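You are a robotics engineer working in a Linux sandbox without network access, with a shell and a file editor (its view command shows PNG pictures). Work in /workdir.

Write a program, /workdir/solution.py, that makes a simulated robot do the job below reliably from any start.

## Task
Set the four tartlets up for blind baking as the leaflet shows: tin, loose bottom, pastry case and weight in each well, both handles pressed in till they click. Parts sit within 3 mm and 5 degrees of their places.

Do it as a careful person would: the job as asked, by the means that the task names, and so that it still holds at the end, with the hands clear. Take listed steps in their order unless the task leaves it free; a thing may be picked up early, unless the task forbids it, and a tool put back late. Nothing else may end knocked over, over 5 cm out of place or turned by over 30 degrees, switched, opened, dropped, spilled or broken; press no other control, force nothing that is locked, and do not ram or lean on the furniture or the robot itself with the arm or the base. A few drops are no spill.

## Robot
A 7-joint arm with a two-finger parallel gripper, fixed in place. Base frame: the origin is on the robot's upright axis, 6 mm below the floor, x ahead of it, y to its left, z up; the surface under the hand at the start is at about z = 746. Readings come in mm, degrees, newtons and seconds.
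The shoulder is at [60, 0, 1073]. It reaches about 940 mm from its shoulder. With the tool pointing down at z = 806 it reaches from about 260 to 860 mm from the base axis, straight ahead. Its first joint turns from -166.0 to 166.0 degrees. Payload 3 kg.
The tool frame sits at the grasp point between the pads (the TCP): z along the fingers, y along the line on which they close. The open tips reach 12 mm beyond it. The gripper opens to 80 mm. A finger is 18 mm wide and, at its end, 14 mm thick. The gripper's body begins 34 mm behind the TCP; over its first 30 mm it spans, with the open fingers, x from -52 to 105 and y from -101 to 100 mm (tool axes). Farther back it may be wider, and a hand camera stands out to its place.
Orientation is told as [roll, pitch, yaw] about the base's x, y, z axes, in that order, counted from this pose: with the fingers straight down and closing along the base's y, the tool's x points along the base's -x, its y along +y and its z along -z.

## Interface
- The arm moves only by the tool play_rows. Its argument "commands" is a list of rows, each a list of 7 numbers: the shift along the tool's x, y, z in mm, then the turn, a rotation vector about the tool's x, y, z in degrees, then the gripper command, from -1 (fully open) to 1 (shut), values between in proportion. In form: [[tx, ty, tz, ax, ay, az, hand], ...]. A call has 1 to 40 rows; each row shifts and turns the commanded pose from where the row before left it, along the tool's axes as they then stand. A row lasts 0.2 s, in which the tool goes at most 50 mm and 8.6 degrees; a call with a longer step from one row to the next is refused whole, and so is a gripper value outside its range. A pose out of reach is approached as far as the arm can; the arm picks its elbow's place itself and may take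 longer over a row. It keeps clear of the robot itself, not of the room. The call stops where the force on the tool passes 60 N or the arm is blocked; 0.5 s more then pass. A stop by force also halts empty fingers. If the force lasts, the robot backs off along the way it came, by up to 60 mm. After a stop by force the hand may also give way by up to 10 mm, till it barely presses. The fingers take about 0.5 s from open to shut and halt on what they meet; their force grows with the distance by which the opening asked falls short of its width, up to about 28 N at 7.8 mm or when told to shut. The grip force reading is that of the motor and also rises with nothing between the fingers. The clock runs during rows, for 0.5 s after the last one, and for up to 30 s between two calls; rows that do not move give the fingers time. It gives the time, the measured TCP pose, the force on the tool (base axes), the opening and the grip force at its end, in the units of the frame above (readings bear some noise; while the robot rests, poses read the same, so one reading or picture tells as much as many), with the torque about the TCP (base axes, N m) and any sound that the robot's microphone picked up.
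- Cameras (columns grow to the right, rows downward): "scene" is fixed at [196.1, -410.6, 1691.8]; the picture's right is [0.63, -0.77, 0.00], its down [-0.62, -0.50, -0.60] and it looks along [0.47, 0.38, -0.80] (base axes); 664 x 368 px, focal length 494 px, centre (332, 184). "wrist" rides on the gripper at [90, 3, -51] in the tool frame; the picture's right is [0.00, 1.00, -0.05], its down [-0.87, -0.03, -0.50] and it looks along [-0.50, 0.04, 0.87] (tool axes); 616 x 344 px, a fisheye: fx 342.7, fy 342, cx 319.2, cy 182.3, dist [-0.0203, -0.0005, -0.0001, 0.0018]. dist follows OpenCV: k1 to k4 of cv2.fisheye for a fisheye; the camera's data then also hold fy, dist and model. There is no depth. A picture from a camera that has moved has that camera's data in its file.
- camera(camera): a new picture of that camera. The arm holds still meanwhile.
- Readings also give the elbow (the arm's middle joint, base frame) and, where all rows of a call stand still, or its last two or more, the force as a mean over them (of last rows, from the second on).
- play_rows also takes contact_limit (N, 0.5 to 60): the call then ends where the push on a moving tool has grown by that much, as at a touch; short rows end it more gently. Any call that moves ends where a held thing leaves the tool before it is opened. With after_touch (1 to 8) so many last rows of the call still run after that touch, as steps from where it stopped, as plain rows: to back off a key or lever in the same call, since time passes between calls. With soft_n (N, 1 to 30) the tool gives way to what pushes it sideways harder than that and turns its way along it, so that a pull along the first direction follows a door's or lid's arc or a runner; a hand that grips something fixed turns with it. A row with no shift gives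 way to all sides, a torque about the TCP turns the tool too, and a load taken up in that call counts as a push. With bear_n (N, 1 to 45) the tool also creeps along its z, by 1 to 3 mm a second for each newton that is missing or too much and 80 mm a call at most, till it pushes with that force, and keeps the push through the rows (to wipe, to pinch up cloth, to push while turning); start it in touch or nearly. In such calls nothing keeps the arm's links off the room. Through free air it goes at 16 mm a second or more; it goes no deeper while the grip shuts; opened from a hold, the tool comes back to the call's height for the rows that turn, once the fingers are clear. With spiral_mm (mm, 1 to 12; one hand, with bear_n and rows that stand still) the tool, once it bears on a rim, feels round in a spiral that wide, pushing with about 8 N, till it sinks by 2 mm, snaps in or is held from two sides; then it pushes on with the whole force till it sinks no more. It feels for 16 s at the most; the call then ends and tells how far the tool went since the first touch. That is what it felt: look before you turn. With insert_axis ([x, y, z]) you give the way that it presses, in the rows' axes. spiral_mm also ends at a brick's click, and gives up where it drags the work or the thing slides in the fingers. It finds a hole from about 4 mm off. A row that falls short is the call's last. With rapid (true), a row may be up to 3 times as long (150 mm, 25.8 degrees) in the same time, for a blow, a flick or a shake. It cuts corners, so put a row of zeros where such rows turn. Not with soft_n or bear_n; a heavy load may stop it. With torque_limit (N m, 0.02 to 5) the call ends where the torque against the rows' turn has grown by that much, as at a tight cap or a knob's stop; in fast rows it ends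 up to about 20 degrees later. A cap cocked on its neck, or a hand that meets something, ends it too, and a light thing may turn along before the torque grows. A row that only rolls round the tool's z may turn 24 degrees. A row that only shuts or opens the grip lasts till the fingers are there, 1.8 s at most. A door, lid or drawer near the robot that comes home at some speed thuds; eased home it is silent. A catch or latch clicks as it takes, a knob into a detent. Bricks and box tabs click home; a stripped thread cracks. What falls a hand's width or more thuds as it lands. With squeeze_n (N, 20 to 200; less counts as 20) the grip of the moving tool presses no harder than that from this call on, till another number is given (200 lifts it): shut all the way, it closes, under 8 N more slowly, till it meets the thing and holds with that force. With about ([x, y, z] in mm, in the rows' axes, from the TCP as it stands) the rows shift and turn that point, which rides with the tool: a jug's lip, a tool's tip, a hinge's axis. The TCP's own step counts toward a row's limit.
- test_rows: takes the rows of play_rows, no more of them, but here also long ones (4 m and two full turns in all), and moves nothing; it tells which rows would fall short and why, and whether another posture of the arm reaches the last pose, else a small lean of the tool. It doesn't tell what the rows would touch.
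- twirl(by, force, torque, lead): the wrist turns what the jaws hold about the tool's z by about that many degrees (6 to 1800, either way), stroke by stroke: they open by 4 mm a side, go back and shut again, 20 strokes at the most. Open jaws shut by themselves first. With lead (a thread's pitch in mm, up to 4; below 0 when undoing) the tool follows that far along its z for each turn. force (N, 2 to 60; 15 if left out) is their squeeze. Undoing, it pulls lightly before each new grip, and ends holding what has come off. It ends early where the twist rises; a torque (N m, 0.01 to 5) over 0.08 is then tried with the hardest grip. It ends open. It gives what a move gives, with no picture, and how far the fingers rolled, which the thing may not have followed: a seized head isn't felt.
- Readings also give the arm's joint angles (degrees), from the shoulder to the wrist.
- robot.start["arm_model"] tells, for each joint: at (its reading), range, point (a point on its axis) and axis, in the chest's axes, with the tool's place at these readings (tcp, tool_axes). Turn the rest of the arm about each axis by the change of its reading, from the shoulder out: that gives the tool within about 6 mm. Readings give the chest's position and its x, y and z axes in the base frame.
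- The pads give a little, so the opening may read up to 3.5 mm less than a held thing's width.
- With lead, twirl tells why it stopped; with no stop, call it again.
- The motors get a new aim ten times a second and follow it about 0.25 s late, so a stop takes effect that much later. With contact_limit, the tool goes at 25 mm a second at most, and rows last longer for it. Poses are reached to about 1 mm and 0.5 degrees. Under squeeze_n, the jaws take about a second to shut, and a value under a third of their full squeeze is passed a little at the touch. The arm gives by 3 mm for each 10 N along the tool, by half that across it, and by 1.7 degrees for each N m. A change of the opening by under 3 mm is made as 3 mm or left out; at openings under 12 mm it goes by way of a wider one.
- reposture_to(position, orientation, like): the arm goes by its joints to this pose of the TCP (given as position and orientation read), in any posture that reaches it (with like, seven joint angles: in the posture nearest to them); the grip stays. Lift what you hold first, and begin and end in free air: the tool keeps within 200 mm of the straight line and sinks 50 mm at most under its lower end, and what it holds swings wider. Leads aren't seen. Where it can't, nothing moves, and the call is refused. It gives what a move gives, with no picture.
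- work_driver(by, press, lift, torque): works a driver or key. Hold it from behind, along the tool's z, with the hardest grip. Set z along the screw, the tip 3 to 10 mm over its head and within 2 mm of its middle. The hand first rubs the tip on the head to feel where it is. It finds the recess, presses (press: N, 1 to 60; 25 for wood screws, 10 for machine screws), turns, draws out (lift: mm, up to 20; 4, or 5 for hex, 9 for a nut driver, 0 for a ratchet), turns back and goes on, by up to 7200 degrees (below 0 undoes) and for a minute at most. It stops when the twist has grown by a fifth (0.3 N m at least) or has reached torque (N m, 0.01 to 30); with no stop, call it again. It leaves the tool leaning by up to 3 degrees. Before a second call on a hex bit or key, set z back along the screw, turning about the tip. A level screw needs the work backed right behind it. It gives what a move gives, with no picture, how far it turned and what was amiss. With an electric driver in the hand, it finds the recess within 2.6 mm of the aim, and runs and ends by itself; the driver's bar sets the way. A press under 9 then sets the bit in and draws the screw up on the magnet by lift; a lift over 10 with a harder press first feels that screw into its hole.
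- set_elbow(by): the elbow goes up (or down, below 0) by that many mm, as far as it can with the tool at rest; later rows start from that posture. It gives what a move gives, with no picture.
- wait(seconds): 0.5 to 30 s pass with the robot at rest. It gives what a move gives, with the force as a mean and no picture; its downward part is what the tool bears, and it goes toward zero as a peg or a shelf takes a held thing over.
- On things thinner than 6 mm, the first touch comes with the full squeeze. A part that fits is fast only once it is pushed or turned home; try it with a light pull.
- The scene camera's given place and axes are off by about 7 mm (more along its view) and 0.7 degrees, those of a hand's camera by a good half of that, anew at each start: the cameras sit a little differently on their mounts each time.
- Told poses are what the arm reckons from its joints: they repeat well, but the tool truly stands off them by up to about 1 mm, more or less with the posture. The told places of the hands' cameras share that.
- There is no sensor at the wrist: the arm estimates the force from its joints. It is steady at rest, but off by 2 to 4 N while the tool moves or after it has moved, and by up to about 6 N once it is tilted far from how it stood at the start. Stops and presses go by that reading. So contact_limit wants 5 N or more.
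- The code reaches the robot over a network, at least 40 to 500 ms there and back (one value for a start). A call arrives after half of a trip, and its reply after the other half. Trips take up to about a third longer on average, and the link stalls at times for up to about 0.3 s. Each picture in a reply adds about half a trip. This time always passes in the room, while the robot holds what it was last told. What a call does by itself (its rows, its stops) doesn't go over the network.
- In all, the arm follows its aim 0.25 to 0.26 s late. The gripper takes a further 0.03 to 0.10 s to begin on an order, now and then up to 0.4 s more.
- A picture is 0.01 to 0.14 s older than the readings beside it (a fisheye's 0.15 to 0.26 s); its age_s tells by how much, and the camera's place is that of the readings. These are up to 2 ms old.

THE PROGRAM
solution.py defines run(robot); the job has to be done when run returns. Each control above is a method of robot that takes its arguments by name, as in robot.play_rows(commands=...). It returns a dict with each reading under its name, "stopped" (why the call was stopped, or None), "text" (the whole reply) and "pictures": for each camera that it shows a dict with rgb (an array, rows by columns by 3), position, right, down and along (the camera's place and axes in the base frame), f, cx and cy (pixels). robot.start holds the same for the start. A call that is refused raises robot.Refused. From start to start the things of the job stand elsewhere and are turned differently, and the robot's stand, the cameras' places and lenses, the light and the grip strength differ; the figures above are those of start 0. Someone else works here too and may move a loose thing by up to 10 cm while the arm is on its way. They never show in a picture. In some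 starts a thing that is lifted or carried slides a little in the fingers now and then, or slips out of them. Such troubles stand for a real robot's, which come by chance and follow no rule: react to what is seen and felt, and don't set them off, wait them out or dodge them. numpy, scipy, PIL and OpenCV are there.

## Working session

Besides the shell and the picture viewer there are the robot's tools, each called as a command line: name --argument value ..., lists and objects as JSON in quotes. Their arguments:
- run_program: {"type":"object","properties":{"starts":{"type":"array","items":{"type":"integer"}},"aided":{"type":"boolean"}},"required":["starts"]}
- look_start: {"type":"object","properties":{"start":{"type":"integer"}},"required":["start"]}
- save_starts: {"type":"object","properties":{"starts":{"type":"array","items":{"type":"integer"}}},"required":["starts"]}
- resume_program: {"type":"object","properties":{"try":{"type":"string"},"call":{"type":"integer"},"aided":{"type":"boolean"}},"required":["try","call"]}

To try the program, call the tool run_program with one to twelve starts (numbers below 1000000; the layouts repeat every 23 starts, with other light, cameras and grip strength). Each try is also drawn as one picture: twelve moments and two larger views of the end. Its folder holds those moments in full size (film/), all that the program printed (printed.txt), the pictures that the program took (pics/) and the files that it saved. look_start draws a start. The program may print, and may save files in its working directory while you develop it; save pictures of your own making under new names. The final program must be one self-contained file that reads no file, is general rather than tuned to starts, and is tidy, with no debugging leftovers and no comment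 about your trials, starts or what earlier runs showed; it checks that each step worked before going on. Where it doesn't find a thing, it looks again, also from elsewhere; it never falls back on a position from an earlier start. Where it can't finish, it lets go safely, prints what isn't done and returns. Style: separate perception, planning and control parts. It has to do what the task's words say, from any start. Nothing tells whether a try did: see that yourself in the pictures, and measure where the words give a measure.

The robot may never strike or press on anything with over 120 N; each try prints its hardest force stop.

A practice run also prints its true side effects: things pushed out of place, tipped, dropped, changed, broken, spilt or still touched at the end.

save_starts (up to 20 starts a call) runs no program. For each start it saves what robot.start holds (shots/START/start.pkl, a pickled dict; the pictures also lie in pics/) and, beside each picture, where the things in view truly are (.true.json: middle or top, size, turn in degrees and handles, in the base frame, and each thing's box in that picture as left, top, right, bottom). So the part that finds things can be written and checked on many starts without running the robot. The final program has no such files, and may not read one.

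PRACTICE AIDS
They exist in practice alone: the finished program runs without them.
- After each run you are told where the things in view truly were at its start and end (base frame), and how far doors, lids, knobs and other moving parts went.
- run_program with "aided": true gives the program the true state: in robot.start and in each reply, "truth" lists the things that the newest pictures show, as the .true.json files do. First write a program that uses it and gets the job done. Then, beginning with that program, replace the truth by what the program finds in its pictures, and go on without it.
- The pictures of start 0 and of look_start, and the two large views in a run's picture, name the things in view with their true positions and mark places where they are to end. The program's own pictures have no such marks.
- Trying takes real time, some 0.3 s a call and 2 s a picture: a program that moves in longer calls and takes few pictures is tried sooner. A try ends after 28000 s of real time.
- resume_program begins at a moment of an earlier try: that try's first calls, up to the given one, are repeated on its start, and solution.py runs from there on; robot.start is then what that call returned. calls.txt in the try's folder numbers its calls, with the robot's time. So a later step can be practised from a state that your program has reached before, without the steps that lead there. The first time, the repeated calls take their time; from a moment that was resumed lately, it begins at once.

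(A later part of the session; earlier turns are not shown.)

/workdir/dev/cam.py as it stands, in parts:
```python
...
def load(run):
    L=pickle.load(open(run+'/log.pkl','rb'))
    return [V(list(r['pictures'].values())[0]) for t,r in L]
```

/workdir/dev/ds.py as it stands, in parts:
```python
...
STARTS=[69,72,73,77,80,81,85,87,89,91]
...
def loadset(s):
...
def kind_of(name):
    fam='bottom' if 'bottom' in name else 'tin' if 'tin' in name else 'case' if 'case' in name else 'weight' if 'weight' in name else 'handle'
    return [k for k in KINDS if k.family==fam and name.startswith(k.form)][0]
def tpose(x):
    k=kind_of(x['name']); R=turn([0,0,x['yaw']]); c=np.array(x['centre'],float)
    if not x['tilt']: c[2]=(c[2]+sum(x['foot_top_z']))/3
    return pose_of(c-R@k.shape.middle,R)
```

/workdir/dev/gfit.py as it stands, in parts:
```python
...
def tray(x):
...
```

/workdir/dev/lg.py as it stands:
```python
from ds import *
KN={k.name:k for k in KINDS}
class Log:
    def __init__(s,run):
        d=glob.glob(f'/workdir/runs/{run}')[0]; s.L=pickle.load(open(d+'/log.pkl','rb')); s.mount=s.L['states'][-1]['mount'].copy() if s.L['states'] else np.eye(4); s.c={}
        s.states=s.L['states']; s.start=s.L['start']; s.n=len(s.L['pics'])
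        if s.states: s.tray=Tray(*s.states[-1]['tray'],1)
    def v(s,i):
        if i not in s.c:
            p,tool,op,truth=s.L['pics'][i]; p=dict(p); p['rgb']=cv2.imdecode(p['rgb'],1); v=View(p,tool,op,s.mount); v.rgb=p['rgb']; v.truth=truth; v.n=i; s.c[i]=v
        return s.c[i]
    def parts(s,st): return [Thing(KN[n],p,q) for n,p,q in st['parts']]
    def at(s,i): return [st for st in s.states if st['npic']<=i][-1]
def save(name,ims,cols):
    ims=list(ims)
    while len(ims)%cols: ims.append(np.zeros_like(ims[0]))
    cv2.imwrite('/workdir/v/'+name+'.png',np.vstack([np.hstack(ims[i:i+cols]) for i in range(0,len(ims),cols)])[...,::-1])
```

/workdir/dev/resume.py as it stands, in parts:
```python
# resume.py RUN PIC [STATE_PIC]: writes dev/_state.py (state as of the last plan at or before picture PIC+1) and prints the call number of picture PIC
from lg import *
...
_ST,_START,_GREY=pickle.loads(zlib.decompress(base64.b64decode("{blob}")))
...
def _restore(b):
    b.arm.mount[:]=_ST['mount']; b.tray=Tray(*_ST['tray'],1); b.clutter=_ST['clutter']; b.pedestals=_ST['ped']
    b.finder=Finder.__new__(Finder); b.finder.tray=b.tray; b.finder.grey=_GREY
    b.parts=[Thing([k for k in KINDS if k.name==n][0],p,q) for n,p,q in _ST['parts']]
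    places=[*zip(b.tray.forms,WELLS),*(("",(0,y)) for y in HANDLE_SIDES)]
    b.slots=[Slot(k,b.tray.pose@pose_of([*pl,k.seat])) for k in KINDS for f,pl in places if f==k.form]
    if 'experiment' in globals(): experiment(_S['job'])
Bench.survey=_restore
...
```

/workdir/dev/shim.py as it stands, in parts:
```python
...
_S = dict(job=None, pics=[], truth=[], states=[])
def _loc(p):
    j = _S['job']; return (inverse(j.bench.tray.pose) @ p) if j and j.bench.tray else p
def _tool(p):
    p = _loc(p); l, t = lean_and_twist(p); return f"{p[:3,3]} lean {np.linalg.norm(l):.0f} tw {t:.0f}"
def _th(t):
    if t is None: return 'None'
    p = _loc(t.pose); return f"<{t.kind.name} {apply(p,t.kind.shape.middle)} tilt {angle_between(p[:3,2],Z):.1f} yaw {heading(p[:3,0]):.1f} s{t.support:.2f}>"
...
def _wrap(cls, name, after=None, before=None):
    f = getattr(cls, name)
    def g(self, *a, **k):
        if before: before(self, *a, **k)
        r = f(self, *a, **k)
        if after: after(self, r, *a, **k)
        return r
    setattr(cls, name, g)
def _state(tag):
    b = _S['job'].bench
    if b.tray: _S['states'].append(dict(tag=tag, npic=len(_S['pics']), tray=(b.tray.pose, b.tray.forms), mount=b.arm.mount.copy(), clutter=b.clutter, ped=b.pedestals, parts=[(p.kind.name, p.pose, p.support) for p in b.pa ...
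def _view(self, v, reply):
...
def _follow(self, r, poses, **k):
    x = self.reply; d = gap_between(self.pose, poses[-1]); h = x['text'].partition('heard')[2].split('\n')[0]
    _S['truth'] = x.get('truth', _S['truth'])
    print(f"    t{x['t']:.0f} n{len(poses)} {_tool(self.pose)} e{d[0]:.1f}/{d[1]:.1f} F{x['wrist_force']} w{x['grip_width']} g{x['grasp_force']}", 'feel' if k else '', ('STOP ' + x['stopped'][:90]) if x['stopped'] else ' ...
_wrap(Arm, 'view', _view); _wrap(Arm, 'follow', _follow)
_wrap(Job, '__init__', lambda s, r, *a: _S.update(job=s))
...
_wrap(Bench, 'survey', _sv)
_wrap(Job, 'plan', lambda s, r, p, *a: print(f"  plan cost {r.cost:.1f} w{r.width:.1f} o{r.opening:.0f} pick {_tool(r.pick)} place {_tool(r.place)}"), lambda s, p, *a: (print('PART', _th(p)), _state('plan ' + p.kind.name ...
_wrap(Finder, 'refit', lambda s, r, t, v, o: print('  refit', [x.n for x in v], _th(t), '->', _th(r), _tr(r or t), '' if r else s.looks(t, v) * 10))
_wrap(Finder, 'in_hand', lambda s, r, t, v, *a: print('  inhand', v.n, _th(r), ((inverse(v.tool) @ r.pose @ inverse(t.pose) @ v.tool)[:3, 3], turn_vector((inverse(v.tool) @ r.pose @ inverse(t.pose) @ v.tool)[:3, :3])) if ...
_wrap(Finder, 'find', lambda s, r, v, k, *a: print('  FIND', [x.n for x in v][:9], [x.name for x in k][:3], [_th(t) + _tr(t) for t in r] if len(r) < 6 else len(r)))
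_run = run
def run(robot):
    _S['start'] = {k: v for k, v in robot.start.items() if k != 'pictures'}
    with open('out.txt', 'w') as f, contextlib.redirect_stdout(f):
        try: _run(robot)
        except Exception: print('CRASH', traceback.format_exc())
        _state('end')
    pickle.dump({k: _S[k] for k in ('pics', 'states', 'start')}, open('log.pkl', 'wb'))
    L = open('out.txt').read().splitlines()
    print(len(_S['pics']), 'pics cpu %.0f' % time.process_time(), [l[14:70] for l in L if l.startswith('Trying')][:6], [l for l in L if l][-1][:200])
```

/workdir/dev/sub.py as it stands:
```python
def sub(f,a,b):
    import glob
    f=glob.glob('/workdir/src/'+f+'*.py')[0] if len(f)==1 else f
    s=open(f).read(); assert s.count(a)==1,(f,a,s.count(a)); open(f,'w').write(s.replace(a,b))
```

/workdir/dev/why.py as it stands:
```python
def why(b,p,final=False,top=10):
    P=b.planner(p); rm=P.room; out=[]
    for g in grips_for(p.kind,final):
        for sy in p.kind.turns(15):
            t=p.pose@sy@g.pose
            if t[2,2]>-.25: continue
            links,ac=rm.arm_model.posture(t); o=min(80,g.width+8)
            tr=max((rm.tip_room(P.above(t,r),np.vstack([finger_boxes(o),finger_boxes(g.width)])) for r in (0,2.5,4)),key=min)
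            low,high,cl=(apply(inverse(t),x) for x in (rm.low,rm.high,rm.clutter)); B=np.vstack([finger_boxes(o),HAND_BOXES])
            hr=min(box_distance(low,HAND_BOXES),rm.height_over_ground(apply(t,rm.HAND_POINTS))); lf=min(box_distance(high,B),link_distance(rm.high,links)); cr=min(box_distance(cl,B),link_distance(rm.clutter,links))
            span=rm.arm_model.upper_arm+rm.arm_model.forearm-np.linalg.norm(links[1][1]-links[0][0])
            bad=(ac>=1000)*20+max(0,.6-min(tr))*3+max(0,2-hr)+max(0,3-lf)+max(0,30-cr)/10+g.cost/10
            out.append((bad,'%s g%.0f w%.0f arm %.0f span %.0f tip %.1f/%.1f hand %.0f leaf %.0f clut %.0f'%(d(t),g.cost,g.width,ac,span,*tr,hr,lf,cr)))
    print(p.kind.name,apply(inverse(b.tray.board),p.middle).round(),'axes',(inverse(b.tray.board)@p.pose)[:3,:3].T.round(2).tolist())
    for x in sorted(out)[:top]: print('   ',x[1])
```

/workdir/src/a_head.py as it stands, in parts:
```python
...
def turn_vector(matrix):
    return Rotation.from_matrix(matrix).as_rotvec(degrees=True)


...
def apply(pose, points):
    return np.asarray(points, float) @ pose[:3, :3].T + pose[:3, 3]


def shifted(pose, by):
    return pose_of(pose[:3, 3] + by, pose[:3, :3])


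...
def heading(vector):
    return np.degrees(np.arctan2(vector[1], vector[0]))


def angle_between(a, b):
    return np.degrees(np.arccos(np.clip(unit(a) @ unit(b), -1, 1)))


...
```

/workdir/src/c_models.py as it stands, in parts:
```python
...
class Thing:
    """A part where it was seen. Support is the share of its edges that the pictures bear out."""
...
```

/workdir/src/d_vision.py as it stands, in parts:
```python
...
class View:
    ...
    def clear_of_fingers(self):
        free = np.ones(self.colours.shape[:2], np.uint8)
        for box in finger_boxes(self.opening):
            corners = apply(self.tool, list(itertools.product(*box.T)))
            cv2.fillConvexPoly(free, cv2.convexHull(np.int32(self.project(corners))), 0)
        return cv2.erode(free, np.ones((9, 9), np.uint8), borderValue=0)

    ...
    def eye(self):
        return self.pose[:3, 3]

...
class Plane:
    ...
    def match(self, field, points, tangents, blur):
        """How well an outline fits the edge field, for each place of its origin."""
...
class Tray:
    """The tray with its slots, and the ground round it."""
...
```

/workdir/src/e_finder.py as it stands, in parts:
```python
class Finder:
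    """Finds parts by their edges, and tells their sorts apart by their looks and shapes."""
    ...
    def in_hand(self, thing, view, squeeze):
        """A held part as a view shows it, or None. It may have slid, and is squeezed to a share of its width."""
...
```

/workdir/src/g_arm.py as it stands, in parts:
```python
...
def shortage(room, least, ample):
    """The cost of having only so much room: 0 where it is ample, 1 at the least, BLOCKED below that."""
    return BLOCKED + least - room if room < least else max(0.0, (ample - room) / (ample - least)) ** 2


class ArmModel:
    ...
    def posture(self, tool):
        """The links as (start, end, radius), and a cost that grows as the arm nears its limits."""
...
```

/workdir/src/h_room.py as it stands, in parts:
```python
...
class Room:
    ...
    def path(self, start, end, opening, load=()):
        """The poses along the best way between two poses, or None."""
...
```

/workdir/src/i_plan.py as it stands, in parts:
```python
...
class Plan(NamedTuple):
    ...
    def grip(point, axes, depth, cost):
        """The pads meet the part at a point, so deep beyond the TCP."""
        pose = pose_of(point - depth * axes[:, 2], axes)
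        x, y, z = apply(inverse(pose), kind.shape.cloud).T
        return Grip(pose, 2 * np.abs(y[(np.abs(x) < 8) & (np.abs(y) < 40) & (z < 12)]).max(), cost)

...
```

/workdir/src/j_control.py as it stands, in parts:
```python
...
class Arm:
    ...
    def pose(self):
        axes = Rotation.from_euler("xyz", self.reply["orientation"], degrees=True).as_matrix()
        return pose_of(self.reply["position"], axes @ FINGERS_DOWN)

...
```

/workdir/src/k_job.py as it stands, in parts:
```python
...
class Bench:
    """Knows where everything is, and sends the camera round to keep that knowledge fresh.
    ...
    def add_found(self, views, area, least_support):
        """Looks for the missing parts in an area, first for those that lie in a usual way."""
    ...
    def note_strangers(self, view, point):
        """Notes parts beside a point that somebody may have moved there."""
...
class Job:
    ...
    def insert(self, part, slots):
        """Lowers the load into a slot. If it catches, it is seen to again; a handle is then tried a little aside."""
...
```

```bash
cd /workdir/dev && cat > /tmp/e.py <<'E'
import sys; sys.path.insert(0,'/workdir/dev')
from sub import sub
sub('c','''[(-32, -101, -112), (32, 101, -55)],
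                       [(-52, -19, -72), (-20, 19, -34)], [(74, -20, -85), (118, 20, -37)],
                       [(20, -16, -110), (100, 16, -64)]], float)''','''[(-26, -101, -105), (26, 101, -55)],
                       [(-32, -75, -112), (32, 75, -55)], [(-52, -19, -72), (-20, 19, -34)],
                       [(74, -20, -85), (118, 20, -37)], [(20, -16, -110), (100, 16, -64)]], float)''')
sub('h','4 * shortage(leaflet_room, 3, 30)','8 * shortage(leaflet_room, 0, 25)')
E
python3 /tmp/e.py; sed -i 's/np.linalg.norm(links\[1\]\[1\]-links\[0\]\[0\])/np.linalg.norm(links[2][1]-links[0][0])/' why.py
export OMP_NUM_THREADS=1 OPENBLAS_NUM_THREADS=1; (timeout 560 python3 mock.py 0 81 85 87 73 > /tmp/m1.txt 2>&1 &  timeout 560 python3 mock.py 0.015 69 77 91 > /tmp/m2.txt 2>&1; wait); cat /tmp/m1.txt /tmp/m2.txt | cut -c1-130 | awk '/Done/||!s[substr($0,1,34)]++'
```

```text
== 81
   square case [ 134. -261.   -0.] PARK 42.8 (lean 47 tw -173) spare 15 2.6s
   handle [-221. -301.   -6.] PARK 29.3 (lean 7 tw 142) spare 15 1.5s
   handle [-137.   -0.    2.] direct 17.5 (lean 25 tw -60) spare 15 0.2s
   handle [-179.  332.    2.] direct 25.0 (lean 25 tw 42) spare 15 1.1s
Done.
   sim 501 calls 234 cpu 32
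== 85
   round case [ 94. 362.   4.] direct 35.2 (lean 40 tw -150) spare 15 2.0s
   handle [-192.  260.    1.] PARK 54.4 (lean 10 tw 21) spare 8 1.8s
   handle [-137.   -0.    1.] direct 30.9 (lean 25 tw 30) spare 15 0.1s
   handle [ -88. -400.    1.] PARK 54.2 (lean 0 tw -114) spare 15 1.5s
Done.
   sim 488 calls 232 cpu 36
== 87
   square case [ 138. -249.   -3.] PARK 31.3 (lean 43 tw -155) spare 15 3.6s
   handle [-196. -322.   -1.] PARK 25.4 (lean 24 tw -74) spare 15 1.9s
   handle [-185.  407.   -3.] PARK 29.3 (lean 16 tw 85) spare 15 1.5s
Done.
   sim 501 calls 243 cpu 33
== 73
   square tin [129. 408.  -3.] PARK 9.9 (lean 21 tw -168) spare 12 0.7s
   round tin [ 122. -314.    3.] PARK 127.6 (lean 41 tw 102) spare 15 3.4s
   round weight [-213. -171.    5.] PARK 16.6 (lean 15 tw 162) spare 15 12.7s
   handle [-232.  204.   -8.] PARK 59.7 (lean 2 tw 175) spare 15 1.5s
   handle [-137.    0.    2.] direct 50.6 (lean 25 tw 30) spare 15 1.3s
   handle [-158. -300.   -0.] PARK 73.9 (lean 2 tw 115) spare 15 1.3s
Done.
   sim 567 calls 266 cpu 50
== 69
   !moved square case
   !slide round tin
   square bottom [-108.  176.    6.] PARK 4.1 (lean 0 tw 62) spare 15 1.4s
   !slip square bottom [-63. 163.  37.]
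Trying again: the arm stopped in row 4: the held thing left the tool.
Trying again: the square case isn't where it was.
   square case [ 89. 285.   4.] direct 14.9 (lean 20 tw 43) spare 8 0.2s
   !slide round case
   !slide square weight
   handle [-137. -141.    2.] PARK 22.3 (lean 3 tw -33) spare 15 1.4s
   !slide handle
   handle [-170.  163.    2.] PARK 25.2 (lean 20 tw -52) spare 15 1.4s
   !slip handle [-137.   -0.   11.]
Trying again: the handle slipped out.
Done.
   sim 584 calls 279 cpu 39
== 77
   !slip square case [-39.  39.  43.]
   !slip round case [-14. 175.  43.]
Trying again: the round case slipped out.
   !slip round case [  -2. -180.   63.]
   !slip round case [-39. -39.  23.]
   !slip square weight [ 39. -39.  28.]
   handle [-139. -141.    1.] direct 18.3 (lean 25 tw 16) spare 15 1.4s
   handle [-212.  406.   10.] PARK 33.6 (lean 40 tw -0) spare 15 1.2s
Done.
   sim 547 calls 255 cpu 36
== 91
   !moved square tin
Trying again: the square tin isn't where it was.
  NOPLAN square tin [110. 431.  -9.] 1.0s
Trying again: there is no room to take the square tin.
Not done: round bottom not in place; round bottom not in place; round case not in place; round case not in place; round weight not
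   sim 279 calls 94 cpu 31
```

```bash
cd /workdir/dev && python3 - <<'E'
s=open('shim.py').read()
s=s.replace("j.bench.tray.pose) @ p","j.bench.tray.board) @ p")
s=s.replace("tray=(b.tray.pose, b.tray.forms),","tray=(b.tray.pose, b.tray.forms), board=b.tray.board, grey=b.finder and b.finder.grey,")
s=s.replace("'feel' if k else '',","'feel' if k else '', ('q' + str(np.int32(x['joint angles']).tolist()).replace(' ', '') + ' el%.0f' % np.linalg.norm(_S['job'].bench.arm_model.posture(self.pose)[0][0][1] - x['elbow'])) if len(poses) > 4 and not k else '',")
s=s.replace("x['stopped'][:90]","x['stopped'][11:60]")
s=s.replace("_wrap(Arm, 'follow', _follow)","_wrap(Arm, 'play', _follow)")
s=s.replace("""print(f"  plan cost {r.cost:.1f} w{r.width:.1f} o{r.opening:.0f} pick {_tool(r.pick)} place {_tool(r.place)}")""","""print(f"  plan {'direct' if r[1] else 'PARK'} cost {r[0].cost:.1f} w{r[0].grip.width:.1f} o{r[0].opening:.0f} pick {_tool(r[0].pick)}")""")
s=s.replace("_wrap(Finder, 'find', lambda s, r, v, k, *a: print('  FIND',","_wrap(Finder, 'find', lambda s, r, v, k, *a: (len(v) > 1 or r) and print('  FIND' if len(v) > 1 else '  STRANGER',")
s=s.replace("_run = run\n","""_wrap(Bench, 'track_tray', lambda s, r, v: print('  tray', r, _loc(s.tray.pose)[:2, 3], '%.1f' % heading(_loc(s.tray.pose)[:3, 0])))
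_wrap(Bench, 'review', None, lambda s, p, *a: (print('REVIEW', apply(_loc(np.eye(4)), p), a), _state('review')))
_wrap(Job, 'tamp', None, lambda s, p, *a: (print('TAMP', _th(p)), _state('tamp')))
_wrap(Job, 'press_in', None, lambda s, p, *a: (print('PRESS', _th(p)), _state('press')))
_run = run
""")
s=s.replace("[l[14:70] for l in L if l.startswith('Trying')][:6]","[l[18:60] for l in L if l.startswith('Trying')][:5]")
s=s.replace("        _state('end')\n","        _state('end')\n")
open('shim.py','w').write(s)
s=open('lg.py').read()
s=s.replace("s.tray=Tray(*s.states[-1]['tray'],1)","s.tray=Tray(*s.states[0]['tray'],1)")
s+='''def finder(L,st=None):
    F=Finder(L.tray,[L.v(i) for i in range(17,23)])
    if st: L.tray.pose=st['tray'][0]
    if L.states[0].get('grey') is not None: F.grey=L.states[0]['grey']
    return F
def th(L,t):
    if t is None: return 'None'
    p=inverse(L.tray.board)@t.pose; return f"<{t.kind.name} {apply(p,t.kind.shape.middle).round(1)} tilt {angle_between(p[:3,2],Z):.1f} yaw {heading(p[:3,0]):.1f} s{t.support:.2f}>"
'''
open('lg.py','w').write(s)
s=open('resume.py').read()
a=s.index("    places=[*zip");b=s.index("    if 'experiment'")
s=s[:a]+"    b.tray.board=_ST.get('board',b.tray.pose)\n"+s[b:]
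open('resume.py','w').write(s)
E
cat > t21.py <<'E'
# finder regression on the dataset
from lg import *
TR=pickle.load(open('trays.pkl','rb'))
for s in (list(map(int,sys.argv[1:])) or STARTS):
    V,mount,truth,L=loadset(s); pose,forms,m=TR[s]; mount[:]=m; tr=Tray(pose,forms,1); views=sum(V.values(),[])
    for v in views: v.free=v.clear_of_fingers()
    b=Bench(None,None); b.tray=tr; b.finder=Finder(tr,views); t=time.time(); b.add_found(views,b.WHOLE_AREA,.55); E=[]
    for x in truth:
        if 'rack' in x['name'] and 'handle' not in x['name'] or not any(f in x['name'] for f in ('tin','case','weight','handle')): continue
        k=kind_of(x['name']); E.append(min(np.linalg.norm(p.middle-x['centre']) for p in b.parts if p.kind is k))
    print(s,len(b.parts),len(b.pedestals),len(E),'maxerr %.1f'%max(E),'minsup %.2f'%min(p.support for p in b.parts),'%.0fs'%(time.time()-t),flush=True)
E
cat > t22.py <<'E'
# in_hand + strangers regression on run 009
from lg import *
import re
for run in ('009_start1','009_start94'):
    L=Log(run); F=finder(L); b=Bench(None,None); b.tray=L.tray; b.finder=F
    for l in open(f'/workdir/runs/{run}/out.txt'):
        m=re.match(r'  inhand (\d+) <(\w+ ?\w*) \[',l)
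        if not m: continue
        v=L.v(int(m[1])); k=KN[m[2].strip()]; b.parts=L.parts(L.at(v.n)); b.strangers=[]; t=time.time(); w=L.v(v.n-1); b.note_strangers(w,w.tool[:3,3])
        if b.strangers: print('STRANGER',w.n,[th(L,x) for x in b.strangers],time.time()-t)
        c=[x for x in v.truth if 'rack' not in x['name'] and k.family in x['name'] and kind_of(x['name']) is k and np.linalg.norm(x['centre']-v.tool[:3,3])<30]
        if not c or k.family!='case': continue
        t=time.time(); p=Thing(k,tpose(c[0])); p.pose=shifted(p.pose,.7*Z); r=F.in_hand(p,v,min(1,v.opening/52)); D=inverse(v.tool)@r.pose@inverse(p.pose)@v.tool
        print(v.n,k.name,'%.2f'%r.support,(r.middle-p.middle)@v.tool[:3,:3],turn_vector(D[:3,:3]),'%.1fs'%(time.time()-t))
E
export OMP_NUM_THREADS=1 OPENBLAS_NUM_THREADS=1; (timeout 560 python3 t21.py > /tmp/m1.txt 2>&1 &  timeout 560 python3 t22.py > /tmp/m2.txt 2>&1; wait); cat /tmp/m1.txt /tmp/m2.txt
```

```text
69 18 4 16 maxerr 2.2 minsup 0.93 11s
72 18 4 16 maxerr 1.3 minsup 0.74 98s
73 18 4 16 maxerr 2.6 minsup 0.67 56s
77 18 4 17 maxerr 1.6 minsup 0.75 51s
80 18 4 17 maxerr 3.1 minsup 0.70 76s
81 18 4 16 maxerr 2.1 minsup 0.81 90s
85 18 4 16 maxerr 2.1 minsup 0.74 39s
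55 square case 1.38 [-1.04  0.21  0.16] [ 0.08  0.01 -0.1 ] 0.2s
58 square case 1.12 [-0.91  0.12  0.21] [-0.17  0.01 -0.51] 0.1s
61 round case 1.17 [-0.47 -0.03  0.15] [ 0.24 -0.    0.17] 0.1s
68 round case 1.16 [ 1.32  0.24 -1.05] [ 1.65  0.87 -2.85] 0.1s
61 square case 1.23 [-0.56  0.4   0.79] [-0.32  0.03  0.37] 0.1s
64 square case 1.31 [-0.45  0.07  0.6 ] [-0.3  -0.01 -0.58] 0.2s
74 round case 1.33 [ 0.7  -0.06  0.16] [ 0.17  0.01 -0.05] 0.1s
77 round case 0.95 [ 0.03 -0.11  0.22] [ 0.26 -0.   -0.41] 0.1s
```

```bash
cd /workdir && ls && wc -l src/*.py && cat dev/mk.sh && cat dev/shim.py
```

```text
dev
pics
runs
shots
solution.py
src
src_v1
start0
v
   93 src/a_head.py
  116 src/b_shapes.py
  104 src/c_models.py
  238 src/d_vision.py
  162 src/e_finder.py
   40 src/f_clutter.py
   50 src/g_arm.py
  112 src/h_room.py
  161 src/i_plan.py
  109 src/j_control.py
  538 src/k_job.py
 1723 total
#!/bin/bash
# mk.sh final | dev | survey [extra files]
cd /workdir; cat src/*.py > solution.py
[ "$1" = final ] && exit
cat dev/shim.py >> solution.py
[ "$1" = survey ] && echo "SURVEY_ONLY = True" >> solution.py || echo "SURVEY_ONLY = False" >> solution.py
shift; for f in "$@"; do cat $f >> solution.py; done
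python3 -c "import ast;ast.parse(open('/workdir/solution.py').read())"


# ---------------- DEV SHIM ----------------
import pickle, time, contextlib, traceback, sys
np.set_printoptions(precision=1, suppress=True, linewidth=200)
_S = dict(job=None, pics=[], truth=[], states=[])
def _loc(p):
    j = _S['job']; return (inverse(j.bench.tray.board) @ p) if j and j.bench.tray else p
def _tool(p):
    p = _loc(p); l, t = lean_and_twist(p); return f"{p[:3,3]} lean {np.linalg.norm(l):.0f} tw {t:.0f}"
def _th(t):
    if t is None: return 'None'
    p = _loc(t.pose); return f"<{t.kind.name} {apply(p,t.kind.shape.middle)} tilt {angle_between(p[:3,2],Z):.1f} yaw {heading(p[:3,0]):.1f} s{t.support:.2f}>"
def _tr(t):
    if t is None: return ''
    c = [x for x in _S['truth'] if t.kind.family == ('bottom' if 'bottom' in x['name'] else x['name'].split()[-1])]
    if not c: return ''
    x = min(c, key=lambda x: np.linalg.norm(t.middle - x['centre']))
    return f"ERR {t.middle - x['centre']} tilt {x['tilt']} dyaw {wrapped(heading(t.pose[:3,0]) - x['yaw'], t.kind.period or .01):.0f}"
def _wrap(cls, name, after=None, before=None):
    f = getattr(cls, name)
    def g(self, *a, **k):
        if before: before(self, *a, **k)
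        r = f(self, *a, **k)
        if after: after(self, r, *a, **k)
        return r
    setattr(cls, name, g)
def _state(tag):
    b = _S['job'].bench
    if b.tray: _S['states'].append(dict(tag=tag, npic=len(_S['pics']), tray=(b.tray.pose, b.tray.forms), board=b.tray.board, grey=b.finder and b.finder.grey, mount=b.arm.mount.copy(), clutter=b.clutter, ped=b.pedestals, parts=[(p.kind.name, p.pose, p.support) for p in b.parts], pose=b.arm.pose, camera=b.arm.camera))
def _view(self, v, reply):
    v.n = len(_S['pics']); _S['truth'] = reply.get('truth', [])
    p = dict(reply['pictures']['wrist']); p['rgb'] = cv2.imencode('.png', np.asarray(p['rgb']))[1]
    _S['pics'].append((p, v.tool, v.opening, _S['truth'])); print('    pic', v.n)
def _follow(self, r, poses, **k):
    x = self.reply; d = gap_between(self.pose, poses[-1]); h = x['text'].partition('heard')[2].split('\n')[0]
    _S['truth'] = x.get('truth', _S['truth'])
    print(f"    t{x['t']:.0f} n{len(poses)} {_tool(self.pose)} e{d[0]:.1f}/{d[1]:.1f} F{x['wrist_force']} w{x['grip_width']} g{x['grasp_force']}", 'feel' if k else '', ('q' + str(np.int32(x['joint angles']).tolist()).replace(' ', '') + ' el%.0f' % np.linalg.norm(_S['job'].bench.arm_model.posture(self.pose)[0][0][1] - x['elbow'])) if len(poses) > 4 and not k else '', ('STOP ' + x['stopped'][11:60]) if x['stopped'] else '', 'HEARD' + h if h else '')
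_wrap(Arm, 'view', _view); _wrap(Arm, 'play', _follow)
_wrap(Job, '__init__', lambda s, r, *a: _S.update(job=s))
def _sv(b, r):
    print('SURVEY', b.tray.pose[:3, 3], b.tray.support, b.arm.mount[:3, 3], len(b.parts), len(b.clutter), 'cpu', time.process_time())
    for p in b.parts: print('  ', _th(p))
    _state('survey')
    if SURVEY_ONLY: raise Setback('survey only')
_wrap(Bench, 'survey', _sv)
_wrap(Job, 'plan', lambda s, r, p, *a: print(f"  plan {'direct' if r[1] else 'PARK'} cost {r[0].cost:.1f} w{r[0].grip.width:.1f} o{r[0].opening:.0f} pick {_tool(r[0].pick)}"), lambda s, p, *a: (print('PART', _th(p)), _state('plan ' + p.kind.name)))
_wrap(Finder, 'refit', lambda s, r, t, v, o: print('  refit', [x.n for x in v], _th(t), '->', _th(r), _tr(r or t), '' if r else s.looks(t, v) * 10))
_wrap(Finder, 'in_hand', lambda s, r, t, v, *a: print('  inhand', v.n, _th(r), ((inverse(v.tool) @ r.pose @ inverse(t.pose) @ v.tool)[:3, 3], turn_vector((inverse(v.tool) @ r.pose @ inverse(t.pose) @ v.tool)[:3, :3])) if r else s.looks(t, [v]) * 10, _tr(r or t)))
_wrap(Finder, 'find', lambda s, r, v, k, *a: (len(v) > 1 or r) and print('  FIND' if len(v) > 1 else '  STRANGER', [x.n for x in v][:9], [x.name for x in k][:3], [_th(t) + _tr(t) for t in r] if len(r) < 6 else len(r)))
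_wrap(Bench, 'track_tray', lambda s, r, v: print('  tray', r, _loc(s.tray.pose)[:2, 3], '%.1f' % heading(_loc(s.tray.pose)[:3, 0])))
_wrap(Bench, 'review', None, lambda s, p, *a: (print('REVIEW', apply(_loc(np.eye(4)), p), a), _state('review')))
_wrap(Job, 'tamp', None, lambda s, p, *a: (print('TAMP', _th(p)), _state('tamp')))
_wrap(Job, 'press_in', None, lambda s, p, *a: (print('PRESS', _th(p)), _state('press')))
_run = run
def run(robot):
    _S['start'] = {k: v for k, v in robot.start.items() if k != 'pictures'}
    with open('out.txt', 'w') as f, contextlib.redirect_stdout(f):
        try: _run(robot)
        except Exception: print('CRASH', traceback.format_exc())
        _state('end')
    pickle.dump({k: _S[k] for k in ('pics', 'states', 'start')}, open('log.pkl', 'wb'))
    L = open('out.txt').read().splitlines()
    print(len(_S['pics']), 'pics cpu %.0f' % time.process_time(), [l[18:60] for l in L if l.startswith('Trying')][:5], [l for l in L if l][-1][:200])
```

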